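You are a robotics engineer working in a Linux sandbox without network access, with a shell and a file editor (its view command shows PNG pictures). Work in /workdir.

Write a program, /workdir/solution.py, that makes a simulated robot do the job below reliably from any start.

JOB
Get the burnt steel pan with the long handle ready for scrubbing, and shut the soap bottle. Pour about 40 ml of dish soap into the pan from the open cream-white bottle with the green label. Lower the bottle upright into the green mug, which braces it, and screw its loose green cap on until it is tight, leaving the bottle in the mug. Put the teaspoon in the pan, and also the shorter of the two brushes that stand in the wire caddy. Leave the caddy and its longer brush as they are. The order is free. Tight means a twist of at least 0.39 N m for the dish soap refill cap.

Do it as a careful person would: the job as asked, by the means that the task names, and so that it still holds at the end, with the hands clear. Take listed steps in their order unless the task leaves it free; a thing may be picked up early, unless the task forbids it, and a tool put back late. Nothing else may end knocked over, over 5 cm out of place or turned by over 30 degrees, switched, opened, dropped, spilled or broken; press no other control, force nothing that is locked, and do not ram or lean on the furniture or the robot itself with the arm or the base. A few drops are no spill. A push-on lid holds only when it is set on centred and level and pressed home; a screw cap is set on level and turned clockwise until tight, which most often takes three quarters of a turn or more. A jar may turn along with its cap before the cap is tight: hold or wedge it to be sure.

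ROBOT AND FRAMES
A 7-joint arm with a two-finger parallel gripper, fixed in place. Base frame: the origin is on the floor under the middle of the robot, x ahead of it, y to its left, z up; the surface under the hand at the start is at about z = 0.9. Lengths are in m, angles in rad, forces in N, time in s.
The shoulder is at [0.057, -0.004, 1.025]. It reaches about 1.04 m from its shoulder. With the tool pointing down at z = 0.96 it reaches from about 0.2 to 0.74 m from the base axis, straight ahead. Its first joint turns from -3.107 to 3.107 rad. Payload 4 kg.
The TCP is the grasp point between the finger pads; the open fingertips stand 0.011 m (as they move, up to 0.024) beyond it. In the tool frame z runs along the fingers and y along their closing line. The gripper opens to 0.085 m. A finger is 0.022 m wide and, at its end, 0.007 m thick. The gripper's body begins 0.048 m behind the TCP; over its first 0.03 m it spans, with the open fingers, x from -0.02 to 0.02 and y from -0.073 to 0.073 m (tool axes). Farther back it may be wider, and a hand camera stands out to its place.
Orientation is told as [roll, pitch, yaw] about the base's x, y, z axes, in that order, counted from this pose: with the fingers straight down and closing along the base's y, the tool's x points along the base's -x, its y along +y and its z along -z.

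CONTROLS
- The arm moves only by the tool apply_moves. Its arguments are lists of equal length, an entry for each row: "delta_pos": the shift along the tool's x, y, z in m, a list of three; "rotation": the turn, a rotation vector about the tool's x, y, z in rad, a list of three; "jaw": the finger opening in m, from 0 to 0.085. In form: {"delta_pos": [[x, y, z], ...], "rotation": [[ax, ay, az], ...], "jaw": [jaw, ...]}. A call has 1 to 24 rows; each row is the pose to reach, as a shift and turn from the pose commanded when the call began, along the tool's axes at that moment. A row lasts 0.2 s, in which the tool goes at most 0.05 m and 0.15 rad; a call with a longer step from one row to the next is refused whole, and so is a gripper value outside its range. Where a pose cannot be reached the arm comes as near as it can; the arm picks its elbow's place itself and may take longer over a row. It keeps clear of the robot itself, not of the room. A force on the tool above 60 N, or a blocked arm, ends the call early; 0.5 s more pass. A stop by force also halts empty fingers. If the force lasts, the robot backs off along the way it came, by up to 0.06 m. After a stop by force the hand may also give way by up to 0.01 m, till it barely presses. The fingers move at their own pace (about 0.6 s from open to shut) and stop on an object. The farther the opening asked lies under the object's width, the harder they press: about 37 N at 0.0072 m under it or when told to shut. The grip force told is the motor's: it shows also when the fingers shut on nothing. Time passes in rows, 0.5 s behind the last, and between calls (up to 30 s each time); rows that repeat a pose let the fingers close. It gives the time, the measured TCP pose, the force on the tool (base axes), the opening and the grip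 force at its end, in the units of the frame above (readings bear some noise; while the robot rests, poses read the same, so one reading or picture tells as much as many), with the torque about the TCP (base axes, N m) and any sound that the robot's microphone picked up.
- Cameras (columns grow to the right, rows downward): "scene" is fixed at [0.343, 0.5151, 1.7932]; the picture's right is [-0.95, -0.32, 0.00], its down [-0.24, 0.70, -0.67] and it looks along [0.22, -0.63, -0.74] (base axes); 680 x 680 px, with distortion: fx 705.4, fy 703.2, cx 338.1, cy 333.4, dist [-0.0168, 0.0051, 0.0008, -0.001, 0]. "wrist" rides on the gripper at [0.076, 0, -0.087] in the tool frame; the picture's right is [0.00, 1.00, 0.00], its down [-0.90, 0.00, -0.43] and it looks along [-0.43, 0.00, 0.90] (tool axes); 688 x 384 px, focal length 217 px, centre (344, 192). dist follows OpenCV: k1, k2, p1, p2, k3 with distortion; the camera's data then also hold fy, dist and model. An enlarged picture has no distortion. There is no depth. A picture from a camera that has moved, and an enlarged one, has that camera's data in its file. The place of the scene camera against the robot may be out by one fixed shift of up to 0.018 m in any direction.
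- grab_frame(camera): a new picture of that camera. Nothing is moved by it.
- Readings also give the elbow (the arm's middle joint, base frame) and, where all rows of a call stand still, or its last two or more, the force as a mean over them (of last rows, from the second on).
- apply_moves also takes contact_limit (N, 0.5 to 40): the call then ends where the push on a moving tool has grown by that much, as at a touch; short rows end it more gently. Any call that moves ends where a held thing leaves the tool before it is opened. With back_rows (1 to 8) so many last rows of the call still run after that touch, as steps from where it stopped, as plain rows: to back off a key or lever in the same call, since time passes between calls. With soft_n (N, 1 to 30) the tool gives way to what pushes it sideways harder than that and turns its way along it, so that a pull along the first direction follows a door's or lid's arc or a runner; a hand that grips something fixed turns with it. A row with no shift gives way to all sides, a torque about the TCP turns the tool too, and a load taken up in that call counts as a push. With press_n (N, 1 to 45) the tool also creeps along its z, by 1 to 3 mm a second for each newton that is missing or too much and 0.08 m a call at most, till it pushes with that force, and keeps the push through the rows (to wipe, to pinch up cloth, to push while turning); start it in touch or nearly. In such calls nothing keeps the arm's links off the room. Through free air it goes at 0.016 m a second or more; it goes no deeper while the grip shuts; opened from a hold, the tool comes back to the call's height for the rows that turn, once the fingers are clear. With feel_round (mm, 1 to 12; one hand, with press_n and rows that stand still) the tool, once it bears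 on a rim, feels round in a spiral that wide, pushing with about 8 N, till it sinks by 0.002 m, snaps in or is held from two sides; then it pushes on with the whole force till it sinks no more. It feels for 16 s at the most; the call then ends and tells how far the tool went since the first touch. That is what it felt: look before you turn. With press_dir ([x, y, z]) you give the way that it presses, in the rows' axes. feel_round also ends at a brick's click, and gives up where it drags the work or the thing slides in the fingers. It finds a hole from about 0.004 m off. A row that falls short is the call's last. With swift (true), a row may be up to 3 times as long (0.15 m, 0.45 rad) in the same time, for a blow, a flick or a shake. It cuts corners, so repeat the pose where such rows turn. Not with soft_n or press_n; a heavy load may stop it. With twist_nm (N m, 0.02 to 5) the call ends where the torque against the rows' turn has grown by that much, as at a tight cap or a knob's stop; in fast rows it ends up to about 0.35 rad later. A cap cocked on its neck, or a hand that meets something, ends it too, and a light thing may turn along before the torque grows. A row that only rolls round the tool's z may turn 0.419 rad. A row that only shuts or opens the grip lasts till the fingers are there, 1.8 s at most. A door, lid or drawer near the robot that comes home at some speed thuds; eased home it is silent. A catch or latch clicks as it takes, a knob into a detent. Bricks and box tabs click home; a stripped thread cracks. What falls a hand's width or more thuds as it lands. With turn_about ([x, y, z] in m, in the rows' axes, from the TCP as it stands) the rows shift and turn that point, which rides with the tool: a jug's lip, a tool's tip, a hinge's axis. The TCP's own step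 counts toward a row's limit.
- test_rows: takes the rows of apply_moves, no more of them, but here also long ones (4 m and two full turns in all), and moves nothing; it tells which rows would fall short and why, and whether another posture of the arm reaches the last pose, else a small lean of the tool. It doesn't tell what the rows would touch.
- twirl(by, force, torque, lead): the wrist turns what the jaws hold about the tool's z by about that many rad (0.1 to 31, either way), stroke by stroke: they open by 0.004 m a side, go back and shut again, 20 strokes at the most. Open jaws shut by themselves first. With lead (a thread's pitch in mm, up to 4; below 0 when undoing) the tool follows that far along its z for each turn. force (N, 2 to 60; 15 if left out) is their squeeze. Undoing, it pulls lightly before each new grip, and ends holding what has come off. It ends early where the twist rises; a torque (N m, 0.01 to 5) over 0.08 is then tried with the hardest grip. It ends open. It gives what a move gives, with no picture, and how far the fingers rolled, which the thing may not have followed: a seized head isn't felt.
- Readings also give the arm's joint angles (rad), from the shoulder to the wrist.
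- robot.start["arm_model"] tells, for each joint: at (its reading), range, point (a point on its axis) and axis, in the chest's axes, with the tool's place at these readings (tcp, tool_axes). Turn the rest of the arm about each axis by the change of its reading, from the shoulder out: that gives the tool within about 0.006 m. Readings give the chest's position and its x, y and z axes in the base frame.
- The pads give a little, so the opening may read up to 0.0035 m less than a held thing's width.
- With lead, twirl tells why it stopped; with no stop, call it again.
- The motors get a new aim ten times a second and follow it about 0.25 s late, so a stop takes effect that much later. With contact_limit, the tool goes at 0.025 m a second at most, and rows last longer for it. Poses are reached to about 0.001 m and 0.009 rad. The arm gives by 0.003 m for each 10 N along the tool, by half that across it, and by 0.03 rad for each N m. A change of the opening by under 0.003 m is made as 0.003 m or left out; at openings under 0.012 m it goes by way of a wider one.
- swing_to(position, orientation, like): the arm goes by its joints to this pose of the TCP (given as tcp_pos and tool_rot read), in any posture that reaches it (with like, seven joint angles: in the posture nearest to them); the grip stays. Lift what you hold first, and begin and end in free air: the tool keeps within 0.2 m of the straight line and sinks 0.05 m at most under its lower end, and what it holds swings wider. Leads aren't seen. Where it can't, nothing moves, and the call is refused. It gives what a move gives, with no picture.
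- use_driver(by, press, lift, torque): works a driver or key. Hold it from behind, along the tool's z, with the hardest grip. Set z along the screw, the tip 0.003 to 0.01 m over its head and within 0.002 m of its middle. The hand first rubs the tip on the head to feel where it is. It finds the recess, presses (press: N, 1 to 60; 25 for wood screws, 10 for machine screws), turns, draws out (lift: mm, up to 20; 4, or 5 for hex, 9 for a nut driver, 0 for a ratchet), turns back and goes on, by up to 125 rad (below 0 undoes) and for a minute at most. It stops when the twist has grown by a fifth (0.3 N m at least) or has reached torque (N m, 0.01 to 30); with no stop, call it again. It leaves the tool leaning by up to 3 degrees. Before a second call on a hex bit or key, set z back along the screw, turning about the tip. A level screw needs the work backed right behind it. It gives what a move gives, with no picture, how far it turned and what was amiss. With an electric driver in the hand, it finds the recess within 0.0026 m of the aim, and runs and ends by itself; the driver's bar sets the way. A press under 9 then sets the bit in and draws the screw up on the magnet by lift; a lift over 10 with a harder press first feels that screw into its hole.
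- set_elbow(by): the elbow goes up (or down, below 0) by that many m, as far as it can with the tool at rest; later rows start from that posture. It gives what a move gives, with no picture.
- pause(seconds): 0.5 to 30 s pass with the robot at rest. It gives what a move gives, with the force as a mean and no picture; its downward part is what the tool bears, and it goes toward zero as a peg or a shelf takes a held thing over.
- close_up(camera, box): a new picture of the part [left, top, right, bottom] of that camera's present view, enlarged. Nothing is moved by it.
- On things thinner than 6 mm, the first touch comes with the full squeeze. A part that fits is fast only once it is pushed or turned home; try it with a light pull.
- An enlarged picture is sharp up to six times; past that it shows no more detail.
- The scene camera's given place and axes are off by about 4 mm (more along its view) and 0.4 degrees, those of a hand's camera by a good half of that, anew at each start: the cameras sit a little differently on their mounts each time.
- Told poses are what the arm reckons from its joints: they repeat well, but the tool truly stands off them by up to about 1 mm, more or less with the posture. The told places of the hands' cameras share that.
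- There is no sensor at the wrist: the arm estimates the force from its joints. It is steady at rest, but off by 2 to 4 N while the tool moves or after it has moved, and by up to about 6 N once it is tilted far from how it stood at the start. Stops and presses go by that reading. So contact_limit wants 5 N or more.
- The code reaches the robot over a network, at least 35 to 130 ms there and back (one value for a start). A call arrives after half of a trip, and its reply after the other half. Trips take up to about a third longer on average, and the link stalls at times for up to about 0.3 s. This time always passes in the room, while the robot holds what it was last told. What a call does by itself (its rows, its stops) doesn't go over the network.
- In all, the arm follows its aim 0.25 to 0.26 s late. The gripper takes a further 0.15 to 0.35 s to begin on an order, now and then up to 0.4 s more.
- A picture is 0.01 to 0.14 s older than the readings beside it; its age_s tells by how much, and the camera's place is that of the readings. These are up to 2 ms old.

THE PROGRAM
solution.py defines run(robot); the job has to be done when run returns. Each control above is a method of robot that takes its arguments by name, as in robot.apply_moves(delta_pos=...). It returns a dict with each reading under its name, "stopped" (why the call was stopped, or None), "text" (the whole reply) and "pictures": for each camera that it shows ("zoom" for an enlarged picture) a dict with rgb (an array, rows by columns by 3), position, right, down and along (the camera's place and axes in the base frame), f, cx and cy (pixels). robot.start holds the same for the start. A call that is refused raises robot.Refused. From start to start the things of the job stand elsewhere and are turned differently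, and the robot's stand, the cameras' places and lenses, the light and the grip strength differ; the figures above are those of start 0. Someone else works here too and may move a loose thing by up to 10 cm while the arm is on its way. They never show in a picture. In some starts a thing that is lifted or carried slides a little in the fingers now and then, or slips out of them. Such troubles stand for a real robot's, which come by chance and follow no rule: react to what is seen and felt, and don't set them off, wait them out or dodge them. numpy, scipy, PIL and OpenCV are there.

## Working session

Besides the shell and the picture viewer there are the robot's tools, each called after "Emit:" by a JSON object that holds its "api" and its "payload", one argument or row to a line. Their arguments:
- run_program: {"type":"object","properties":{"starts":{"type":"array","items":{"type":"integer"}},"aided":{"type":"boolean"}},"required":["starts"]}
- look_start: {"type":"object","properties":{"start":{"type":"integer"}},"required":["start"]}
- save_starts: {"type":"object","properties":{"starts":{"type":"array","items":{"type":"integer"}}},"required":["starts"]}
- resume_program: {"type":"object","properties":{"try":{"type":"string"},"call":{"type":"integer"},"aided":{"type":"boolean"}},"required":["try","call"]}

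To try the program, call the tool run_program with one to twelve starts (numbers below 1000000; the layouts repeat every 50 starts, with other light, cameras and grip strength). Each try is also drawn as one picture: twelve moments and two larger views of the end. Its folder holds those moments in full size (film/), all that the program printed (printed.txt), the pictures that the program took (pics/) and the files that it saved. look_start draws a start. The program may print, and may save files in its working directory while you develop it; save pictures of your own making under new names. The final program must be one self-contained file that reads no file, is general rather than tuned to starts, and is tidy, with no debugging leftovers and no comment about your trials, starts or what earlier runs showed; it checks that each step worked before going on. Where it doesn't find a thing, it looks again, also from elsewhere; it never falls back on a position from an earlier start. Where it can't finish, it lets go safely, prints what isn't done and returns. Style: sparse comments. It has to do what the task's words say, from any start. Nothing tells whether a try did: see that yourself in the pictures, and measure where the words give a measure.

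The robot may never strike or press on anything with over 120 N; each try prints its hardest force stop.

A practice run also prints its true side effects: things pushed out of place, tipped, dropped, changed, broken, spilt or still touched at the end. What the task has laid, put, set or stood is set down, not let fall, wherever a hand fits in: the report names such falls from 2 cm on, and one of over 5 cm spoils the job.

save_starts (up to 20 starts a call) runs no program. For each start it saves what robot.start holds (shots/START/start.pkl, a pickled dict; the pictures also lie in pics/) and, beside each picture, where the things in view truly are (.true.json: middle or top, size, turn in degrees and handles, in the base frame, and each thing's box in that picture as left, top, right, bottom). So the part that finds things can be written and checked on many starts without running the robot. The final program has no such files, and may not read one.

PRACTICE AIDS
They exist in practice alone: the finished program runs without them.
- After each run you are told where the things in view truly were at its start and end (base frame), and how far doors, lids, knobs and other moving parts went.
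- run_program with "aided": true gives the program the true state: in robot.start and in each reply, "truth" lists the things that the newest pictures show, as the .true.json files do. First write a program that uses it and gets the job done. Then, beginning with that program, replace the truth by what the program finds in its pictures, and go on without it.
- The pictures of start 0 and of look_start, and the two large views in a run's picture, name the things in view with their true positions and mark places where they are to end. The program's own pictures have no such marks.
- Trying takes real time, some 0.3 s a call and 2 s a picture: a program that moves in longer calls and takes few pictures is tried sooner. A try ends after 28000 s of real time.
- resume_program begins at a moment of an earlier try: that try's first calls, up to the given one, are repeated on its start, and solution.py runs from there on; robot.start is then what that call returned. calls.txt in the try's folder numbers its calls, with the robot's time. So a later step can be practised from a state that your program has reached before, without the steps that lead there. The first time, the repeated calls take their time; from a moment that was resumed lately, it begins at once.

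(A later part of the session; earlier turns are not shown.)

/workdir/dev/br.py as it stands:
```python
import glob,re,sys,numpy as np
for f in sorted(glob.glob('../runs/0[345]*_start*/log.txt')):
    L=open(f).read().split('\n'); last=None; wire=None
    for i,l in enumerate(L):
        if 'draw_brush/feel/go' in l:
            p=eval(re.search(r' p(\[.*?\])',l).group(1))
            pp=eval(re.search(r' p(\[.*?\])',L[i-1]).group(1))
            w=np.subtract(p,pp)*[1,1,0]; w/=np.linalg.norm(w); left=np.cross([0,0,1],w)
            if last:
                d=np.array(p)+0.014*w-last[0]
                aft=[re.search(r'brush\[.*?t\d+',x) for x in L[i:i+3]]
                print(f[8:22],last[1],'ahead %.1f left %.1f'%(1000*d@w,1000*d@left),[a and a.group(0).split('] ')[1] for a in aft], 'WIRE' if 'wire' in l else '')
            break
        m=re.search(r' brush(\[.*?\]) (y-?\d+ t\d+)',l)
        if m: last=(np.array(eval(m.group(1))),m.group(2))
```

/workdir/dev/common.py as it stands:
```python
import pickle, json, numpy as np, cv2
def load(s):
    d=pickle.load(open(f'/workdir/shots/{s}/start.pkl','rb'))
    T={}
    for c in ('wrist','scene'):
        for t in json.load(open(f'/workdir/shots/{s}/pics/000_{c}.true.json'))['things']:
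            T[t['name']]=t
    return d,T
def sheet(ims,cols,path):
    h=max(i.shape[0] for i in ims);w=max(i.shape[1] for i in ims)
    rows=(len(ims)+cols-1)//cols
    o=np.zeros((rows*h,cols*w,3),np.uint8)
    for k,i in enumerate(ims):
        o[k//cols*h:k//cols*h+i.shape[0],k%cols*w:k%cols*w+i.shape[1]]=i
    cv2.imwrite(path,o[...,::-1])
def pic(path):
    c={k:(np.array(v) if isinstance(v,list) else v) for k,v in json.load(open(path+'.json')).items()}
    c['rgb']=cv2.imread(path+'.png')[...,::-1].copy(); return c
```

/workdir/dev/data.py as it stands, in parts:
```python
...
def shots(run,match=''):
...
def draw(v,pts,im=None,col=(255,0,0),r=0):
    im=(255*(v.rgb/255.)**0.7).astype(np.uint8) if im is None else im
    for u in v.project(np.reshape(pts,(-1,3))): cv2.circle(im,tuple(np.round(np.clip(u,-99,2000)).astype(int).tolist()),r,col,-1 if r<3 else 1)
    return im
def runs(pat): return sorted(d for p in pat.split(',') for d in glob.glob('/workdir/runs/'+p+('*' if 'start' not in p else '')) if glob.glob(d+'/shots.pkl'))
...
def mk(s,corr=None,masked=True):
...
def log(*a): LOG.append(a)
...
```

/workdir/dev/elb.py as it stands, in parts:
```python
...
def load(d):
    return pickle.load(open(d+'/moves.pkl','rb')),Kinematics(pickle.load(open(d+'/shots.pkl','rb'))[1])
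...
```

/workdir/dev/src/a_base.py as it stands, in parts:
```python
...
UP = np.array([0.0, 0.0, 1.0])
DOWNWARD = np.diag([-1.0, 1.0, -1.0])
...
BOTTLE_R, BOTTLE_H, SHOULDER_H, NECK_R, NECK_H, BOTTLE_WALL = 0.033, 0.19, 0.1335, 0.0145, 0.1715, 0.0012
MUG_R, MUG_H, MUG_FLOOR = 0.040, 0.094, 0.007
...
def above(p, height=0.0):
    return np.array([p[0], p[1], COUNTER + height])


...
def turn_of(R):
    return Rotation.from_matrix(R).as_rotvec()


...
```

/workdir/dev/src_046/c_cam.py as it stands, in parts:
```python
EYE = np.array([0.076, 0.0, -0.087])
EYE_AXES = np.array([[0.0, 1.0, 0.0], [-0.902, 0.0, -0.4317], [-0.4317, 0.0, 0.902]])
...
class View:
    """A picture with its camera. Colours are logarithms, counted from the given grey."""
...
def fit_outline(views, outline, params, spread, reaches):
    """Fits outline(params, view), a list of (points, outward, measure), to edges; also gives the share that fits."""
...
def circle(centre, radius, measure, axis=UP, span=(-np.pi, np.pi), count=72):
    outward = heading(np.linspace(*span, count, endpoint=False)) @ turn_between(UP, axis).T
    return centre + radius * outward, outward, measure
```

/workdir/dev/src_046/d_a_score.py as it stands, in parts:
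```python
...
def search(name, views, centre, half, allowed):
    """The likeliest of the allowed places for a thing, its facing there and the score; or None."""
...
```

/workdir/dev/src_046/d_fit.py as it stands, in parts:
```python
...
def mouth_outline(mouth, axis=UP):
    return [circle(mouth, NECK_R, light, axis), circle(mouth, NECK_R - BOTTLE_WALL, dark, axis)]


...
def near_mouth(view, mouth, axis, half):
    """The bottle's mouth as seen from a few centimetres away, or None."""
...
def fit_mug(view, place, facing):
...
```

```bash
cd /workdir/dev; python3 br.py > br.txt; for d in $(ls -d ../runs/04[0357]_start* ../runs/049_start* ../runs/051_start*); do n=$(basename $d); c=$(grep correction $d/log.txt | sed -n 2p | cut -c13-); b=$(grep "^$n" br.txt | awk '{print $5,$7}'); echo "$n $b $c"; done | sort -k2 -n | cut -c1-170
```

```text
047_start583 5.9 -7.5  [-0.7 -1.  -3.3 -0.5 -1.4 -0.4] [-0.2  0.1  0.1 -0.   0.1 -0.  -0.4 -0.5 -1.1 -0.2 -0.5 -0.1 -0.1  0.6]
051_start582 6.2 -5.8  [-0.  -1.9 -1.7 -1.1  2.6 -1.2] [ 0.1  0.2 -0.5 -0.6  0.4  0.3 -0.  -0.9 -0.6 -0.4  0.9 -0.4  0.2 -0.8]
040_start445 6.3 -6.7  [ 1.4 -3.2 -7.3 -1.4 -0.2 -0.4] [-0.2  0.1 -0.  -0.2  0.2  0.1  0.7 -1.6 -2.4 -0.5 -0.1 -0.1 -0.1 -0.2]
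045_start576 6.3 -6.9  [ 4.6 -1.4  1.3 -1.6  1.2 -1. ] [-0.2  0.2 -0.2 -0.6  0.4  0.4  2.3 -0.7  0.4 -0.5  0.4 -0.3  0.7 -0.9]
045_start575 6.4 -5.1  [-0.5  1.  -1.4  0.   1.9  0.5] [-0.2 -0.1  0.2 -0.4 -0.   0.5 -0.3  0.5 -0.5  0.   0.6  0.2  0.4 -0.5]
045_start578 6.5 -6.7  [ 0.5  1.4 -3.3  0.1  0.3  0.6] [-0.4 -0.2  0.6 -0.3 -0.2  0.5  0.3  0.7 -1.1  0.   0.1  0.2  0.5 -0.2]
045_start560 6.7 -6.5  [-0.5 -3.4 -4.  -1.9 -1.8  0.9] [-0.6 -0.1  0.6 -0.1 -0.   0.2 -0.2 -1.7 -1.3 -0.6 -0.6  0.3  0.3  0.7]
047_start585 6.7 -6.8  [-1.5  2.4  6.1  0.8  0.6 -2. ] [ 0.5  0.2 -0.7  0.1  0.2 -0.3 -0.7  1.2  2.   0.3  0.2 -0.7  0.3  0.1]
045_start571 6.9 -5.8  [ 1.2  0.2 -2.3  0.3  1.2  0.2] [ 0.1 -0.  -0.1 -0.1 -0.   0.1  0.6  0.1 -0.8  0.1  0.4  0.1 -0.2 -0.6]
051_start593 6.9 -7.7  [ 0.5  2.   2.9  0.7 -0.2 -1.7] [-0.1  0.4 -0.3 -0.5  0.3  0.   0.3  1.   1.   0.2 -0.1 -0.6  0.3  0. ]
049_start593 7.0 -6.9  [ 0.1  2.1  2.6  0.3 -1.3 -2.1] [-0.4  0.4 -0.  -0.6  0.4  0.1  0.   1.   0.9  0.1 -0.4 -0.7  0.6  0.4]
040_start442 7.1 -7.4  [ 2.7  2.9  4.1  0.8 -0.2 -1.3] [-0.3  0.2  0.1 -0.5  0.2  0.2  1.4  1.5  1.4  0.3 -0.1 -0.4  0.4 -0.3]
045_start573 7.1 -6.1  [ 0.8  0.6 -7.   0.3  2.8  1.9] [ 0.  -0.4  0.4 -0.1 -0.4  0.5  0.4  0.3 -2.3  0.1  0.9  0.6 -0.  -1.2]
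040_start448 7.2 -6.8  [-1.6  0.2  0.7 -0.2  0.9  0.2] [-0.  -0.1  0.1 -0.1 -0.1  0.2 -0.8  0.1  0.2 -0.1  0.3  0.1  0.3 -0.1]
040_start449 7.2 -6.5  [-0.2  2.3 -2.2  0.5 -0.6  1.5] [-0.5 -0.3  0.9 -0.1 -0.3  0.4 -0.1  1.1 -0.7  0.2 -0.2  0.5  0.5  0.2]
043_start571 7.3 -7.5  [ 1.2  0.3 -2.5  0.4  1.4 -0.2] [ 0.1  0.1 -0.2 -0.2  0.1  0.1  0.6  0.2 -0.8  0.1  0.5 -0.1 -0.2 -0.7]
051_start585 7.4 -6.6  [-1.8  2.6  6.   0.8 -0.9 -1.5] [ 0.2  0.3 -0.3 -0.   0.1 -0.3 -0.9  1.3  2.   0.3 -0.3 -0.5  0.4  0.6]
040_start432 7.5 -5.5  [ 0.2  0.7  2.2 -0.4 -0.7  1.8] [-0.4 -0.4  0.8  0.2 -0.4  0.3  0.1  0.4  0.7 -0.1 -0.2  0.6  0.7  0.2]
045_start572 7.5 -6.5  [ 0.4  1.5 -3.   1.3  1.3 -0.5] [ 0.1  0.3 -0.1 -0.3  0.   0.   0.2  0.7 -1.   0.4  0.4 -0.2 -0.4 -0.5]
045_start577 7.5 -7.8  [-1.9  2.5  0.1  0.8  0.2 -1.8] [-0.1  0.5 -0.3 -0.6  0.4  0.1 -1.   1.3  0.   0.3  0.1 -0.6  0.3  0.2]
047_start581 7.6 -5.4  [-0.7  0.4 -5.7  0.1 -0.5  0.1] [-0.3 -0.   0.3 -0.2 -0.   0.2 -0.3  0.2 -1.9  0.  -0.2  0.   0.   0.3]
043_start560 7.8 -7.2  [-0.5 -3.  -4.2 -2.5 -0.9  0.2] [-0.8  0.1  0.4 -0.5  0.3  0.5 -0.2 -1.5 -1.4 -0.8 -0.3  0.1  0.8  0.4]
045_start574 7.9 -6.1  [ 0.6  0.7 -0.9  0.1 -1.4  0.8] [-0.3 -0.2  0.5  0.1 -0.2  0.1  0.3  0.4 -0.3  0.  -0.5  0.3  0.2  0.3]
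051_start587 8.0 -7.2  [ 1.5  2.7  0.9  0.3 -0.5 -0.1] [-0.5 -0.1  0.5 -0.3 -0.1  0.4  0.8  1.4  0.3  0.1 -0.2 -0.   0.8 -0.1]
040_start441 8.2 -6.9  [-0.5  0.6 -1.8  0.2 -0.3  2.3] [-0.2 -0.5  0.7  0.4 -0.5  0.1 -0.2  0.3 -0.6  0.1 -0.1  0.8  0.1  0.1]
040_start444 8.3 -6.4  [-0.9  1.3  0.2  0.  -0.9  0.7] [-0.4 -0.3  0.6  0.1 -0.2  0.2 -0.4  0.6  0.1  0.  -0.3  0.2  0.6  0.4]
040_start443 8.4 -6.1  [ 0.2 -0.1  0.9 -0.4 -1.2 -0.4] [-0.2  0.   0.1 -0.   0.1  0.   0.1 -0.1  0.3 -0.1 -0.4 -0.1  0.3  0.4]
040_start447 8.5 -5.8  [-1.  -1.2 -1.  -1.5  0.1 -0. ] [-0.4 -0.   0.2 -0.4  0.2  0.4 -0.5 -0.6 -0.3 -0.5  0.  -0.   0.7  0.1]
047_start580 8.6 -5.1  [ 0.5 -0.6  2.  -0.7 -0.1 -2.4] [ 0.1  0.5 -0.7 -0.3  0.6 -0.1  0.2 -0.3  0.7 -0.2 -0.  -0.8  0.3 -0. ]
043_start567 8.8 -5.7  [ 0.8 -1.  -2.1 -0.5 -3.4 -1.1] [-0.4 -0.   0.1  0.1  0.3 -0.   0.4 -0.5 -0.7 -0.2 -1.1 -0.4 -0.1  0.9]
047_start589 8.9 -5.8  [-2.   0.3 -1.5 -0.1  0.3 -0.2] [-0.2 -0.1  0.3 -0.2 -0.1  0.2 -1.   0.2 -0.5 -0.   0.1 -0.1  0.2  0.2]
051_start594 8.9 -6.9  [ 0.3 -2.1 -0.7 -2.   2.8 -0.6] [-0.2 -0.   0.1 -0.8  0.2  0.8  0.1 -1.1 -0.2 -0.7  0.9 -0.2  0.8 -0.9]
040_start446 9.0 -6.6  [-0.4  0.1 -1.5  0.1 -1.1  1.1] [-0.2 -0.2  0.5  0.3 -0.3 -0.  -0.2  0.  -0.5  0.  -0.4  0.4 -0.1  0.4]
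047_start586 9.4 -6.0  [-3.4 -0.2 -2.8 -1.  -0.7  2.2] [-0.5 -0.8  1.   0.4 -0.6  0.3 -1.7 -0.1 -0.9 -0.3 -0.2  0.7  0.7  0.7]
045_start567 9.7 -5.5  [ 0.9 -0.9 -1.9 -0.2 -3.2 -0.5] [-0.2 -0.  -0.   0.3  0.2 -0.2  0.4 -0.5 -0.6 -0.1 -1.1 -0.2 -0.3  0.8]
047_start590 10.0 -6.8  [ 0.4  1.4  0.5  0.4 -0.5  0.2] [-0.2 -0.1  0.3 -0.  -0.1  0.1  0.2  0.7  0.2  0.1 -0.2  0.1  0.3  0.1]
049_start591 13.9 -6.4  [-0.4  1.5  1.7 -1.6  2.3 -0.3] [-0.9 -0.1  0.7 -1.4  0.2  1.5 -0.2  0.8  0.6 -0.5  0.8 -0.1  5.  -0.6]
051_start591 14.4 -7.3  [-0.5  1.5  1.8 -1.7  1.9 -1. ] [-1.   0.1  0.6 -1.7  0.4  1.6 -0.2  0.7  0.6 -0.6  0.6 -0.3  6.7 -0.5]
```

```bash
cd /workdir/dev; sed -n 48,66p ../runs/051_start591/log.txt | cut -c1-220; sed -n 100,120p ../runs/051_start591/log.txt | cut -c1-220; cat tcal.py; cat hc2.py | head -30
```

```text
28 58.5 apply_moves survey/calibrate/find:mug/confirm:mug/hover:mug/travel/move p[0.3809, -0.318, 1.1193] w0.0853 F[1.4, 3.0, 0.3]   
29 0.0 close_up survey/calibrate/find:mug/confirm:mug/check:mug/glance:mug/close_up pNone w0.0000 FNone   
  score 0.74
  measure mug (array([ 0.41300914, -0.35239323,  0.9       ]), -1.3499739035386387)
30 0.0 grab_frame survey/calibrate/find:mug/confirm:mug/frame pNone w0.0000 FNone   
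31 62.5 apply_moves survey/calibrate/hover:mug/travel/move p[0.3656, -0.399, 1.1292] w0.0853 F[2.1, 0.6, 0.0]   
32 0.0 close_up survey/calibrate/glance:mug/close_up pNone w0.0000 FNone   
  score 0.64
  measure mug (array([ 0.41389836, -0.35042558,  0.9       ]), -1.3669377291264022)
33 66.4 apply_moves survey/calibrate/hover:mug/travel/move p[0.4126, -0.3493, 1.1079] w0.0853 F[1.5, 0.4, 0.1]   
34 0.0 close_up survey/calibrate/glance:mug/close_up pNone w0.0000 FNone   
  score 0.63
  measure mug (array([ 0.41256543, -0.35280803,  0.9       ]), -1.3452754752123979)
35 70.4 apply_moves survey/calibrate/hover:mug/travel/move p[0.4601, -0.3055, 1.1307] w0.0853 F[0.2, -1.9, 0.1]   
36 0.0 close_up survey/calibrate/glance:mug/close_up pNone w0.0000 FNone   
  score 0.74
  measure mug (array([ 0.41105492, -0.35097744,  0.9       ]), -1.3698961518414505)
  correction [-0.9  1.3 -0.4  0.6  0.5 -1.5] [ 0.   0.4 -0.3 -0.5  0.3  0.1 -0.5  0.6 -0.1  0.2  0.2 -0.5]
37 75.4 apply_moves survey/find:pan/confirm:pan/hover:pan/travel/move p[0.768, -0.1485, 1.1253] w0.0853 F[1.7, 1.5, 0.1]   wire[0.855, 0.183, 0.958] y-90 t1 long[0.86, 0.24, 1.03] y146 t6
  measure pan (array([ 0.85901852, -0.1693538 ,  0.9       ]), -1.2042771838760875)
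57 0.0 grab_frame soap/find:pan/confirm:pan/frame pNone w0.0000 FNone   
58 100.2 apply_moves soap/find:mug/confirm:mug/hover:mug/travel/move p[0.3791, -0.3176, 1.1212] w0.0853 F[2.8, 0.3, -0.1]   
59 0.0 close_up soap/find:mug/confirm:mug/check:mug/glance:mug/close_up pNone w0.0000 FNone   
  score 0.65
  measure mug (array([ 0.41308898, -0.35077311,  0.9       ]), -1.3302424844560115)
60 0.0 grab_frame soap/find:mug/confirm:mug/frame pNone w0.0000 FNone   
61 104.1 apply_moves soap/take_bottle/find:bottle/confirm:bottle/hover:bottle/travel/move p[0.6157, -0.0228, 1.143] w0.0853 F[2.6, 1.4, 0.1]   
62 0.0 close_up soap/take_bottle/find:bottle/confirm:bottle/check:bottle/glance:bottle/close_up pNone w0.0000 FNone   
  score 0.53
  measure bottle (array([ 0.66279688, -0.02297126,  0.9       ]), None)
63 107.1 apply_moves soap/take_bottle/travel/move p[0.6046, -0.078, 1.0385] w0.0853 F[4.6, 1.6, -0.2]   
64 108.6 set_elbow soap/take_bottle/travel/lift_elbow p[0.6044, -0.0782, 1.0382] w0.0853 F[1.8, 0.7, -0.1]  out of reach, approached as far as the arm can: row 1 
65 110.4 apply_moves soap/take_bottle/close_in:bottle/feel/go p[0.625, -0.0599, 1.0309] w0.0853 F[3.6, 2.0, 1.9]   
66 112.2 apply_moves soap/take_bottle/close_in:bottle/feel/go p[0.6435, -0.0416, 1.0248] w0.0853 F[2.4, 2.1, -0.4]   
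67 113.9 apply_moves soap/take_bottle/close_in:bottle/feel/go p[0.6628, -0.0226, 1.018] w0.0853 F[2.6, 0.1, -0.1]   
68 116.6 apply_moves soap/take_bottle/clasp:bottle/grip p[0.6628, -0.0235, 1.0187] w0.0645 F[-0.4, 1.4, 3.6]   bottle[0.66, -0.023, 0.995] y-61 t0
69 0.0 close_up soap/take_bottle/gripped_mouth/held_mouth/close_up pNone w0.0000 FNone   
  correction [-0.5  1.5  1.8 -1.7  1.9 -1. ] [-1.   0.1  0.6 -1.7  0.4  1.6 -0.2  0.7  0.6 -0.6  0.6 -0.3  6.7 -0.5]
  standing 305.3 0.0
70 119.1 apply_moves soap/lift p[0.6635, -0.0223, 1.143] w0.0645 F[3.4, 1.0, -4.6]   bottle[0.662, -0.023, 1.119] y-61 t0
from data import *
np.set_printoptions(precision=1,suppress=True,linewidth=200)
for r in runs(sys.argv[1]):
    n=r.split('/')[-1];c=corr(n);S=list(shots(r,'calibrate/glance'))
    F=[fit_outline([mk(s,c)],lambda x,_:[circle(above(x,MUG_H-0.001),x[2],glazed)],[*s.at['mug'][:2],0.0394],[.01]*3,(.003,.0015))[0]-[*s.at['mug'][:2],0.0394] for s in S]
    s=next(shots(r,'find:bottle'));m=near_mouth(mk(s,c),s.at['bottle']+BOTTLE_H*UP,UP,0.008)-s.at['bottle']-BOTTLE_H*UP
    s=next(shots(r,'held_mouth'));h=near_mouth(mk(s,c,False),s.at['bottle']+BOTTLE_H*UP,UP,0.008)
    print(n[9:],1000*c,1000*np.ravel(F),'| top',1000*m,'held',1000*(h-s.at['bottle']-BOTTLE_H*UP),'y %.1f'%(1000*(s.R.T@(h-s.p))[1]))
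from hc import *
res=[]
for f,s,g in data():
    if np.ndim(g)==0: continue
    view,foot,way,R=setup(f,s,g)
    foot=foot+way*np.random.default_rng(len(res)).uniform(-.003,.003)
    ways=np.array([way,R[:,1],unit(foot+CAP_H/2*UP-view.position)])
    x0,sh0=fit_outline([view],lambda x,_: cap_outline(view,foot+x@ways[:2],foot),[0,0],[0.01,0.002],(0.008,0.004,0.002,0.001))
    x,sh=fit_outline([view],lambda x,_: cap_outline(view,foot+x@ways,foot),[0,0,0],[0.01,0.002,0.002],(0.008,0.004,0.002,0.001))
    res.append((sh,sh0,f[14:],s['T']['cap']['tilt'],(1000*x).round(1),(1000*x0).round(1)))
res.sort(key=lambda r:r[0]);print(len(res))
for r in res[:8]+[r for r in res if r[3]>3]: print('%.2f %.2f'%r[:2],*r[2:])
print('depth',np.percentile([r[4][2] for r in res],[0,5,50,95,100]),'change of shift',np.percentile([r[4][0]-r[5][0] for r in res],[0,5,50,95,100]))
```

```bash
cd /workdir/dev; grep -n "held cap\|  held \|cap on\|foot" ../runs/051_start591/log.txt ../runs/049_start591/log.txt ../runs/051_start593/log.txt | cut -c1-200; cat data.py; cat hc.py | head -30; cat ../runs/051_start591/pics/000_wrist.json;  cat ../runs/051_start593/pics/000_wrist.json
```

```text
../runs/051_start591/log.txt:123:  held [-0. -0.  0.]
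../runs/051_start591/log.txt:133:  held [ 0. -0. -0.]
../runs/051_start591/log.txt:137:  held [ 0.   0.1 -0.1]
../runs/051_start591/log.txt:147:  held [-0.1 -0.  -0. ]
../runs/051_start591/log.txt:153:  held [ 0.1  0.6 -0.5]
../runs/051_start591/log.txt:157:  foot [ 0.4121 -0.3502  0.9112]
../runs/051_start591/log.txt:191:  held cap [ 0.34  0.   -3.26] 0.71
../runs/051_start591/log.txt:201:  held cap [ 0.89  0.45 -3.57] 0.75
../runs/051_start591/log.txt:204:  cap on [-0.5  0.1 -9.7] [-1.5  0.  28.1]
../runs/049_start591/log.txt:122:  held [-0.  0.  0.]
../runs/049_start591/log.txt:132:  held [ 0.1  0.  -0. ]
../runs/049_start591/log.txt:136:  held [-0.1  0.1  0. ]
../runs/049_start591/log.txt:146:  held [ 0. -0. -0.]
../runs/049_start591/log.txt:152:  held [ 0.1  0.6 -0.5]
../runs/049_start591/log.txt:156:  foot [ 0.4119 -0.3509  0.9102]
../runs/049_start591/log.txt:189:  held cap [-0.37  0.39] 0.29
../runs/049_start591/log.txt:220:  held cap [0.04 0.99] 0.32
../runs/049_start591/log.txt:253:  held cap [0.25 0.52] 0.38
../runs/049_start591/log.txt:286:  held cap [-0.18 -0.14] 0.31
../runs/049_start591/log.txt:317:  held cap [0.2  1.01] 0.32
../runs/049_start591/log.txt:348:  held cap [0.07 0.67] 0.32
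../runs/051_start593/log.txt:106:  held [-0.   0.1  0. ]
../runs/051_start593/log.txt:116:  held [ 0. -0. -0.]
../runs/051_start593/log.txt:120:  held [ 0.   0.  -0.1]
../runs/051_start593/log.txt:130:  held [-0.1 -0.   0.1]
../runs/051_start593/log.txt:136:  held [ 0.1 -0.  -0. ]
../runs/051_start593/log.txt:139:  foot [ 0.3252 -0.2159  0.9069]
../runs/051_start593/log.txt:168:  held cap [ 0.82  0.56 -0.59] 0.74
../runs/051_start593/log.txt:178:  held cap [0.07 0.83 1.12] 0.78
../runs/051_start593/log.txt:181:  cap on [ 0.1  0.1 -9.4] [ 0.2  0.  26.4]
import glob,sys,time
from common import *
exec(''.join(open(f).read() for f in sorted(glob.glob('/workdir/dev/src/[a-g]_*.py'))))
exec(open('/workdir/dev/stub.py').read().split('def locate_all')[0])
class Shot: pass
def shots(run,match=''):
    run=glob.glob('/workdir/runs/'+run)[0] if not run.startswith('/') else run
    S,start=pickle.load(open(run+'/shots.pkl','rb'))
    class Rb: pass
    Rb.start=start;W=World();a=Arm(Rb,W)
    F=sorted(glob.glob(run+'/pics/*.png'))[-len(S):]
    for s,f in zip(S,F):
        assert s['cam'] in f
        if not __import__('re').search(match,s['tag']): continue
        o=Shot();o.__dict__.update(s);o.run=run.split('/')[-1]
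        a.note(dict(start,**{k:s[k] for k in ('tcp_pos','tool_rot','joint angles','gripper_width')}))
        o.p,o.R,o.q,o.arm=a.p,a.R,a.q,a;o.cover=a.body(a.p,a.R,a.q)
        o.pic=pic(f[:-4]);o.file=f;o.at,o.facing,o.inward=true_world(s['T'])
        yield o
def draw(v,pts,im=None,col=(255,0,0),r=0):
    im=(255*(v.rgb/255.)**0.7).astype(np.uint8) if im is None else im
    for u in v.project(np.reshape(pts,(-1,3))): cv2.circle(im,tuple(np.round(np.clip(u,-99,2000)).astype(int).tolist()),r,col,-1 if r<3 else 1)
    return im
def runs(pat): return sorted(d for p in pat.split(',') for d in glob.glob('/workdir/runs/'+p+('*' if 'start' not in p else '')) if glob.glob(d+'/shots.pkl'))
_g={}
def greys(run):
    if run not in _g:
        _g[run]=np.mean([np.median(s.pic['rgb'],axis=(0,1))+1 for s in shots('/workdir/runs/'+run,'survey/outlook|survey/sweep')],0)
    return _g[run]
def mk(s,corr=None,masked=True):
    v=View(s.pic,None if s.cam=='scene' else greys(s.run),corr)
    if not masked: return v
    if s.cam=='scene': v.hide(s.cover)
    else:
        sp=np.zeros((0,4))
        if 0.06<s.gripper_width<0.07: sp=placed(Hold((BOTTLE_H-BOTTLE_GRIP_H)*Hold.SQUARE,Hold.SQUARE).spheres(),s.p,s.R)
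        v.hide(sp,[b@s.R.T+s.p for b in hand_blocks(s.gripper_width)])
    return v
LOG=[]
def log(*a): LOG.append(a)
say=log
_c={}
def eyes(run):
    E=Eyes.__new__(Eyes);E.planes=[];E.correction={};E.rims=[];r='/workdir/runs/'+run
    for s in list(shots(r,'calibrate/glance'))[-3:]:
        v=mk(s);E.rims.append(Sighting(v,above(fit_mug(v,s.at['mug'],0)[0],MUG_H)))
    E.recalibrate();E.first=E.correction['wrist']
    for s in list(shots(r,'held_mouth'))[:1]:
        v=mk(s,E.first,False);m=s.at['bottle']+BOTTLE_H*UP;g=Sighting(v,near_mouth(v,m,UP,0.008));E.recalibrate((g,m,UP,0.0007),(g,s.p,s.R[:,1],0.0005))
    s=next(shots(r,'survey/frame'));E.world=World();E.world.at=s.at;E.align_scene(mk(s))
    return E
def corr(run,cam='wrist'):
    if run not in _c: _c[run]=eyes(run)
    return _c[run].correction['scene' if cam=='scene' else 'wrist']
def cv(s,masked=True): return mk(s,corr(s.run,s.cam),masked)
import glob,os,re
from common import pic,sheet,pickle
exec(''.join(open(f).read() for f in sorted(glob.glob('/workdir/dev/src/[a-g]_*.py'))));log=say=lambda *a:None
def data():
    if os.path.exists('hc.pkl'): return pickle.load(open('hc.pkl','rb'))
    out=[]
    for d in sorted(glob.glob('/workdir/runs/0[34]*')):
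        if not os.path.exists(d+'/shots.pkl'): continue
        shots=pickle.load(open(d+'/shots.pkl','rb'))[0];pics=sorted(glob.glob(d+'/pics/*.png'))
        if len(shots)!=len(pics): continue
        g=[View(pic(f[:-4])).grey for s,f in zip(shots,pics) if 'sweep' in s['tag'] and f.endswith('wrist.png')][:4]
        for s,f in zip(shots,pics):
            if 'held_cap' in s['tag'] and 'cap' in s['T']: out.append((f[:-4],s,np.mean(g,0)))
    pickle.dump(out,open('hc.pkl','wb'));return out
def setup(f,s,g):
    view=View(pic(f),g);p,R=view.hand();foot=np.array(s['T']['cap']['centre'])-CAP_H/2*UP
    foot=p+R@((R.T@(foot-p))*[1,0,1])
    view.hide(NOTHING,[b@R.T+p for b in hand_blocks(s['gripper_width'])])
    return view,foot,unit(np.cross(R[:,1],UP)),R
if __name__=='__main__':
    res=[]
    for f,s,g in data():
        view,foot,way,R=setup(f,s,g)
        o=lambda x,_: cap_outline(view, foot + x[0] * way + x[1] * R[:, 1], foot)
        x,sh=fit_outline([view],o,[0,0],[0.01,0.002],(0.008,0.004,0.002,0.001))
        x2,sh2=fit_outline([view],o,[0,0],[0.01,0.002],(0.008,0.004,0.002))
        im=(view.rgb*1.6).clip(0,255).astype(np.uint8);part=o(x,0)[0];m,n,w=edge_marks(view,*part,0.002)
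        for a,b,c in zip(view.project(part[0]),m,w):
            cv2.circle(im,tuple(a.round().astype(int).tolist()),2,(255,0,0),-1)
            if c>0.3: cv2.circle(im,tuple(b.round().astype(int).tolist()),2,(0,255,255),-1)
{"position": [0.3009, 0.016, 1.2898], "right": [0.0006, 1.0, 0.0102], "down": [0.9034, -0.005, 0.4289], "along": [0.4289, 0.0089, -0.9033], "f": 217.2, "cx": 344.0, "cy": 192.0, "age_s": 0.098}{"position": [0.2984, 0.0429, 1.2885], "right": [0.0012, 1.0, 0.0007], "down": [0.9015, -0.0013, 0.4329], "along": [0.4329, 0.0001, -0.9015], "f": 217.2, "cx": 344.0, "cy": 192.0, "age_s": 0.015}
```

```bash
cd /workdir/dev; cat > eye.py <<'E'
from data import *
import re
np.set_printoptions(precision=1,suppress=True,linewidth=200)
rows=[]
for d in runs('040,043,045,047,049,051'):
    S,st=pickle.load(open(d+'/shots.pkl','rb'))
    c=json.load(open(d+'/pics/000_wrist.json'))
    R=Rotation.from_euler("xyz", st["tool_rot"]).as_matrix() @ DOWNWARD
    eye=R.T@(np.array(c['position'])-st['tcp_pos']);ax=np.array([c['right'],c['down'],c['along']])@R
    L=[l for l in open(d+'/log.txt') if 'correction' in l]
    if len(L)<2: continue
    co=np.array(re.search(r'\[(.*?)\]',L[1]).group(1).split(),float)
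    true=eye+co[:3]/1000@ax
    print(d[14:],1000*(eye-EYE),1000*turn_of(ax@EYE_AXES.T),'corr',co,'true',1000*(true-EYE))
    rows.append(np.r_[1000*(eye-EYE),1000*turn_of(ax@EYE_AXES.T),1000*(true-EYE)])
print(np.mean(rows,0),np.std(rows,0))
E
python3 eye.py
```

```text
040_start432 [-0.6  0.6 -0.7] [-1.7  0.3 -0.1] corr [ 0.2  0.7  2.2 -0.4 -0.7  1.8] true [-2.2  0.8  1. ]
040_start441 [-0.5  0.2 -0.3] [-0.6 -0.6 -0.1] corr [-0.5  0.6 -1.8  0.2 -0.3  2.3] true [-0.3 -0.3 -2.2]
040_start442 [-0.2 -0.5 -0.4] [-0.5  0.6  1.6] corr [ 2.7  2.9  4.1  0.8 -0.2 -1.3] true [-4.6  2.3  2.1]
040_start443 [-0.6 -0.1 -0.3] [-0.7 -0.2  0.6] corr [ 0.2 -0.1  0.9 -0.4 -1.2 -0.4] true [-0.9  0.1  0.6]
040_start444 [-0.4 -0.6 -0.8] [-1.4  0.   0. ] corr [-0.9  1.3  0.2  0.  -0.9  0.7] true [-1.6 -1.5 -1.2]
040_start445 [-0.1  0.6 -0.9] [-1.4  0.4 -1.8] corr [ 1.4 -3.2 -7.3 -1.4 -0.2 -0.4] true [ 5.9  2.  -6.1]
040_start446 [-0.3  0.2 -0.3] [-1.7  1.2  0.4] corr [-0.4  0.1 -1.5  0.1 -1.1  1.1] true [ 0.3 -0.2 -1.7]
040_start447 [ 0.   0.4 -0.7] [-2.4 -0.2 -1. ] corr [-1.  -1.2 -1.  -1.5  0.1 -0. ] true [ 1.5 -0.6 -1. ]
040_start448 [-0.8  0.1 -0.7] [-3.7  1.1 -0.7] corr [-1.6  0.2  0.7 -0.2  0.9  0.2] true [-1.3 -1.5 -0.1]
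040_start449 [ 0.   0.3 -0.8] [-2.4  0.3 -0.7] corr [-0.2  2.3 -2.2  0.5 -0.6  1.5] true [-1.1  0.1 -3.8]
043_start560 [ 0.1  0.  -0.8] [ 0.1 -0.   0.3] corr [-0.5 -3.  -4.2 -2.5 -0.9  0.2] true [ 4.6 -0.5 -3.3]
043_start567 [-0.7 -0.  -0.6] [-1.9 -2.4 -0.9] corr [ 0.8 -1.  -2.1 -0.5 -3.4 -1.1] true [ 1.1  0.8 -2.1]
043_start571 [-0.6  0.1 -0.3] [-1.  -0.   0.6] corr [ 1.2  0.3 -2.5  0.4  1.4 -0.2] true [ 0.2  1.3 -2.7]
045_start560 [ 0.1  0.  -0.8] [ 0.1 -0.   0.3] corr [-0.5 -3.4 -4.  -1.9 -1.8  0.9] true [ 4.9 -0.5 -2.9]
045_start567 [-0.7 -0.  -0.6] [-1.9 -2.4 -0.9] corr [ 0.9 -0.9 -1.9 -0.2 -3.2 -0.5] true [ 0.9  0.9 -1.9]
045_start571 [-0.6  0.1 -0.3] [-1.  -0.   0.6] corr [ 1.2  0.2 -2.3  0.3  1.2  0.2] true [ 0.2  1.3 -2.5]
045_start572 [-0.9  0.  -0.9] [-1.6 -1.1  0.7] corr [ 0.4  1.5 -3.   1.3  1.3 -0.5] true [-1.   0.4 -4.3]
045_start573 [-1.1  0.  -0.6] [-3.1 -1.7 -0.3] corr [ 0.8  0.6 -7.   0.3  2.8  1.9] true [ 1.4  0.8 -7.2]
045_start574 [-0.6  0.3 -0.8] [-2.8  1.6  0.5] corr [ 0.6  0.7 -0.9  0.1 -1.4  0.8] true [-0.8  0.9 -1.9]
045_start575 [-0.7  0.2 -0.6] [-2.2  1.  -1.8] corr [-0.5  1.  -1.4  0.   1.9  0.5] true [-1.  -0.3 -2.3]
045_start576 [-0.1 -0.3 -0.5] [-0.6 -0.7  0.9] corr [ 4.6 -1.4  1.3 -1.6  1.2 -1. ] true [0.6 4.3 1.3]
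045_start577 [-0.1 -0.4 -0.6] [-1.8 -0.2 -0.5] corr [-1.9  2.5  0.1  0.8  0.2 -1.8] true [-2.4 -2.3 -1.5]
045_start578 [ 0.3 -0.1 -0.5] [-0.4 -1.2 -1.6] corr [ 0.5  1.4 -3.3  0.1  0.3  0.6] true [ 0.5  0.4 -4.1]
047_start580 [-0.8  0.4 -0.8] [-0.9  1.7 -0.3] corr [ 0.5 -0.6  2.  -0.7 -0.1 -2.4] true [-1.1  0.9  1.3]
047_start581 [-0.1 -0.1 -0.6] [-1.1  0.7 -1.2] corr [-0.7  0.4 -5.7  0.1 -0.5  0.1] true [ 2.  -0.8 -5.9]
047_start583 [ 0.  -0.3 -0.4] [-1.7 -0.5 -1.4] corr [-0.7 -1.  -3.3 -0.5 -1.4 -0.4] true [ 2.3 -1.  -2.9]
047_start585 [ 0.3 -0.3 -0.5] [ 0.3 -0.9 -0.4] corr [-1.5  2.4  6.1  0.8  0.6 -2. ] true [-4.5 -1.8  4. ]
047_start586 [-0.9 -0.3 -0.6] [-1.9  0.3  0.9] corr [-3.4 -0.2 -2.8 -1.  -0.7  2.2] true [ 0.5 -3.7 -3.1]
047_start589 [-0.7  0.4 -0.5] [-2.3 -0.2 -0.6] corr [-2.   0.3 -1.5 -0.1  0.3 -0.2] true [-0.3 -1.6 -2. ]
047_start590 [-0.6 -0.4 -0.5] [-1.6  0.1  0.7] corr [ 0.4  1.4  0.5  0.4 -0.5  0.2] true [-2.1  0.  -0.6]
049_start591 [-0.3 -0.4 -0.8] [-0.1 -0.8 -1.1] corr [-0.4  1.5  1.7 -1.6  2.3 -0.3] true [-2.4 -0.8  0.1]
049_start593 [-0.4 -0.5 -0.8] [-0.7 -0.1 -1.3] corr [ 0.1  2.1  2.6  0.3 -1.3 -2.1] true [-3.4 -0.4  0.7]
051_start582 [-0.2  0.4 -0.7] [-3.8  0.3 -0.6] corr [-0.  -1.9 -1.7 -1.1  2.6 -1.2] true [ 2.3  0.4 -1.4]
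051_start585 [ 0.3 -0.3 -0.5] [ 0.3 -0.9 -0.4] corr [-1.8  2.6  6.   0.8 -0.9 -1.5] true [-4.6 -2.1  3.8]
051_start587 [-0.5 -0.1 -0.5] [-0.9 -0.5 -0.1] corr [ 1.5  2.7  0.9  0.3 -0.5 -0.1] true [-3.3  1.4 -0.9]
051_start591 [-0.3 -0.4 -0.8] [-0.1 -0.8 -1.1] corr [-0.5  1.5  1.8 -1.7  1.9 -1. ] true [-2.5 -0.9  0.2]
051_start593 [-0.4 -0.5 -0.8] [-0.7 -0.1 -1.3] corr [ 0.5  2.   2.9  0.7 -0.2 -1.7] true [-3.4 -0.   1. ]
051_start594 [ 0.1 -0.4 -0.4] [-2.5 -1.3 -1.5] corr [ 0.3 -2.1 -0.7 -2.   2.8 -0.6] true [ 2.3 -0.1 -0.1]
[-0.4 -0.  -0.6 -1.4 -0.2 -0.4 -0.4 -0.  -1.4] [0.4 0.3 0.2 1.  0.9 0.9 2.5 1.4 2.4]
```

```bash
cd /workdir/dev; cat > tcal2.py <<'E'
from data import *
np.set_printoptions(precision=1,suppress=True,linewidth=200)
for r in runs(sys.argv[1]):
    n=r.split('/')[-1];c=np.zeros(6);S=list(shots(r,'calibrate/glance'))
    F=[fit_outline([mk(s,c)],lambda x,_:[circle(above(x,MUG_H),x[2],lambda *c:c[1])],[*fit_mug(mk(s,c),s.at['mug'],0)[0][:2],MUG_R],[.01]*3,(.003,.0015))[0]-[*s.at['mug'][:2],0.0] for s in S]
    s=next(shots(r,'find:bottle'));m=near_mouth(mk(s,c),s.at['bottle']+BOTTLE_H*UP,UP,0.012)
    m=np.zeros(3) if m is None else m-s.at['bottle']-BOTTLE_H*UP
    s=next(shots(r,'held_mouth'));v=mk(s,c,False);h=near_mouth(v,s.at['bottle']+BOTTLE_H*UP,UP,0.012)
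    print(n[9:],1000*np.ravel(F),'| top',1000*m,'held',1000*(h-s.at['bottle']-BOTTLE_H*UP),'cam',1000*v.axes@(h-s.at['bottle']-BOTTLE_H*UP),'dist',1000*v.axes@(h-v.position))
    if '591' in n:
        im=draw(v,np.vstack([o[0] for o in mouth_outline(h)]),r=1);cv2.imwrite('../view/a.png',im[...,::-1])
E
python3 tcal2.py 051,047,045_start573,040_start445
```

```text
445 [-6.1 -2.6 39.2  0.1  1.1 38.8  5.5  1.  39.2] | top [-3.8  2.7 -5.7] held [-0.4  1.8 -8. ] cam [-1.8  3.3  7.3] dist [-1.5  2.6 54.3]
573 [-1.5 -2.2 39.1  1.8 -2.4 39.   0.9  0.6 39.1] | top [-0.3  0.8 -5.7] held [ 2.4  3.2 -6. ] cam [-1.4 -0.7  7.1] dist [-1.3 -0.7 53.9]
580 [-0.8 -0.6 40.7 -1.  -0.3 40.5  0.  -2.  40.7] | top [-0.1 -0.   3.6] held [-1.3 -0.3  1.7] cam [-0.4  0.3 -2.1] dist [-0.5  0.9 45.2]
581 [-0.8 -2.6 39.3  1.  -3.  39.3  0.9  0.4 39.3] | top [-1.3 -1.2 -5.1] held [ 2.9  1.7 -4.9] cam [ 0.6 -0.9  5.9] dist [ 0.8 -1.5 52.4]
583 [-2.1 -2.5 39.7 -0.9 -1.  39.7  1.2  0.6 39.8] | top [-2.3 -0.4 -2.8] held [ 1.2 -0.9 -3.5] cam [1.2 0.8 3.5] dist [ 1.  -0.3 50.5]
585 [ 5.1 -2.9 41.3 -1.4 -1.5 41.5 -3.4  1.2 41.2] | top [-1.  -4.3  7.2] held [-2.4 -1.7  6.8] cam [ 2.3 -1.4 -6.8] dist [ 1.5 -2.8 41. ]
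586 [ 4.3 -3.2 39.7  1.3 -2.8 39.7 -0.6  2.8 39.6] | top [-0.2 -4.5 -1.7] held [ 4.6 -2.8 -2.1] cam [ 5.1 -0.6  2.7] dist [ 3.7  0.2 49.8]
589 [ 2.5  0.  40.   0.8 -1.5 40.  -1.4  1.7 40. ] | top [-0.5 -2.3 -0.1] held [ 1.8 -1.6 -1. ] cam [ 2.2 -0.4  1.3] dist [ 2.2 -1.2 48.2]
590 [ 0.9 -0.8 40.2  1.8 -2.7 40.3 -0.3 -3.8 40.2] | top [ 2.  -1.   0.7] held [ 1.6 -0.2  1.3] cam [ 0.9 -1.8 -0.6] dist [-0.3 -1.6 46.5]
582 [-1.8 -1.1 40.  -1.8  1.5 39.8  1.8  3.  40. ] | top [-2.8 -0.2 -0.9] held [-0.7  0.8 -2.3] cam [-1.1  1.1  2. ] dist [-0.2  0.1 49. ]
585 [ 5.2 -2.7 41.2 -1.2 -1.6 41.5 -3.6  1.5 41.2] | top [-1.  -4.3  7.3] held [-2.1 -1.9  6.8] cam [ 2.4 -1.7 -6.7] dist [ 2.  -3.1 41.5]
587 [ 1.   3.8 40.1  4.   0.3 40.4  0.5 -2.7 40.1] | top [ 3.8 -0.   1.7] held [1.9 2.2 2.6] cam [-1.  -3.6 -1.1] dist [-1.6 -2.6 45.7]
591 [ 4.2 -1.  41.1  2.8 -3.3 41.2  1.3 -1.5 40.9] | top [ 2.  -1.   5.4] held [ 3.  -0.9  6.9] cam [ 2.7 -4.5 -5.5] dist [ 0.3 -2.9 41.1]
593 [ 1.8  3.3 40.6  1.7 -0.3 40.8 -0.8 -2.4 40.6] | top [ 2.8 -1.2  2.4] held [ 0.2 -0.2  3.7] cam [ 0.3 -1.7 -3.3] dist [-0.5 -3.3 44.2]
594 [-1.9 -2.7 40.3 -2.8  0.3 40.1  0.5  2.5 40.2] | top [-2.8 -0.6  0.8] held [-1.7 -1.4 -1.1] cam [-0.   2.4 -0. ] dist [-0.6  1.9 46.9]
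```

View /workdir/view/a.png

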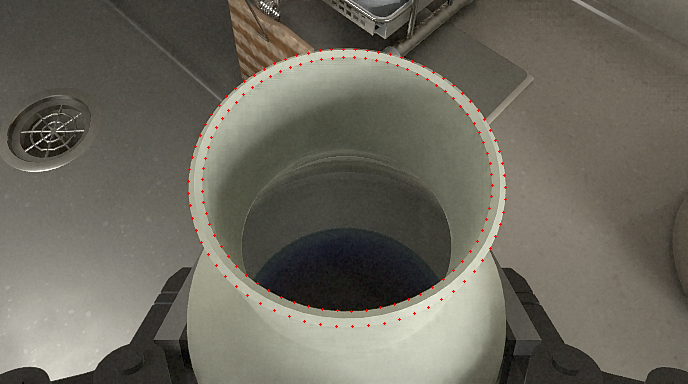

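```bash
cd /workdir/dev; cat > tcal3.py <<'E'
from data import *
np.set_printoptions(precision=1,suppress=True,linewidth=200)
ims=[]
for r in runs(sys.argv[1]):
    n=r.split('/')[-1];c=np.zeros(6);print(n)
    s0=next(shots(r,'held_mouth'));v0=View(s0.pic);e0=s0.R.T@(v0.told-s0.p);A0=v0.told_axes@s0.R
    for s in shots(r,'calibrate/glance|standing_brush'):
        v=mk(s,c);print('  ',s.n,s.tag[:22],s.pic['age_s'],1000*(s.R.T@(v.told-s.p)-e0),1000*turn_of(v.told_axes@s.R@A0.T),np.round(s.q,2).tolist())
        if 'glance' in s.tag and '591' in n:
            x=fit_outline([v],lambda x,_:[circle(above(x,MUG_H),x[2],lambda *c:c[1])],[*fit_mug(v,s.at['mug'],0)[0][:2],MUG_R],[.01]*3,(.003,.0015))[0]
            im=draw(v,circle(above(x,MUG_H),x[2],None)[0],r=1);h,w=im.shape[:2];ims.append(cv2.resize(im[h//5:-h//5,w//5:-w//5],(500,500)))
sheet(ims,3,'../view/a.png')
E
python3 tcal3.py 051_start591,049_start591,051_start585,051_start593
```

```text
049_start591
   30 survey/calibrate/glanc 0.078 [-0.2  0.2 -0.7] [-0.   0.6 -1.7] [-1.07, 0.5, -0.17, 0.94, -0.01, 1.72, 1.69]
   32 survey/calibrate/glanc 0.103 [ 0.4 -0.8 -0.2] [ 1.   1.1 -2. ] [-0.89, -0.0, -0.11, 1.9, -0.0, 0.55, 0.0]
   34 survey/calibrate/glanc 0.078 [-0.3 -1.7  0. ] [ 2.1 -1.9 -1.5] [-0.59, 0.49, 0.01, 0.95, 0.09, 1.72, -1.74]
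   256 brush/standing_brush/c 0.084 [-0.2  0.   0.1] [ 0.3  1.  -1.5] [0.06, 0.52, 0.01, 2.04, 0.6, -0.84, -0.33]
   259 brush/standing_brush/c 0.086 [-0.2 -0.6  0.5] [ 3.2 -0.9 -1.4] [0.95, 0.91, 0.59, 1.93, -0.59, -0.94, -0.18]
051_start585
   30 survey/calibrate/glanc 0.022 [-0.8 -0.2  0.1] [-0.8 -0.9  0.3] [-1.99, 0.34, -0.06, 1.19, -0.08, 1.64, 1.77]
   32 survey/calibrate/glanc 0.04 [0.4 0.1 0.9] [ 5.6  1.  -0.6] [-2.13, -0.15, -0.34, 2.02, -0.17, 0.56, 0.17]
   35 survey/calibrate/glanc 0.039 [ 0.2 -1.1  0.2] [ 2.2 -6.1 -0.6] [-1.82, 0.37, -0.49, 1.18, 0.27, 1.67, -1.92]
   372 brush/standing_brush/c 0.05 [ 0.4 -0.1  0.8] [ 1.7 -0.4 -1.5] [-1.1, 0.58, -0.01, 1.93, 1.03, -0.96, -0.54]
   376 brush/standing_brush/c 0.042 [ 0.5 -0.4  0.8] [ 1.  -2.1 -2.2] [-0.41, 0.79, 0.22, 2.07, -0.22, -1.18, -0.09]
051_start591
   32 survey/calibrate/glanc 0.092 [-0.7  0.1 -0.7] [-0.8  0.1 -1. ] [-0.84, 0.48, 0.28, 0.96, -0.23, 1.73, 1.85]
   34 survey/calibrate/glanc 0.093 [ 0.3 -0.5 -0.1] [ 0.8  1.2 -0.2] [-0.48, -0.01, 0.3, 1.9, 0.02, 0.55, -0.01]
   36 survey/calibrate/glanc 0.078 [-0.7 -1.  -0.3] [ 1.7 -1.3 -0.6] [-0.42, 0.49, 0.35, 0.96, -0.06, 1.72, -1.64]
   245 brush/standing_brush/c 0.083 [-0.2  0.4 -0.3] [-0.8 -1.9 -1.4] [-0.1, 0.55, -0.2, 2.02, 0.56, -0.79, -0.21]
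   249 brush/standing_brush/c 0.073 [-0.3  0.   0.1] [0.2 1.8 0. ] [0.75, 0.84, 0.28, 1.92, -0.62, -1.05, 0.06]
051_start593
   28 survey/calibrate/glanc 0.044 [-0.2 -0.1  0.2] [ 0.1 -0.7 -1.5] [-0.47, 0.1, 0.56, 1.5, -0.15, 1.59, 1.92]
   30 survey/calibrate/glanc 0.044 [0.7 0.4 0.5] [-0.4  2.3 -0.2] [-0.48, -0.42, 0.11, 2.2, 0.15, 0.67, -0.16]
   32 survey/calibrate/glanc 0.037 [ 0.7 -0.6  0.2] [2.5 2.5 0.3] [-0.6, 0.11, -0.22, 1.48, 0.12, 1.58, -1.88]
   226 brush/standing_brush/c 0.032 [0.5 0.2 0.6] [0.2 1.3 0.4] [-0.12, 0.52, -0.04, 2.05, 0.77, -0.89, -0.38]
   230 brush/standing_brush/c 0.024 [0.7 0.2 1.1] [ 1.5  0.8 -0. ] [0.7, 0.82, 0.35, 2.03, -0.48, -1.1, -0.08]
```

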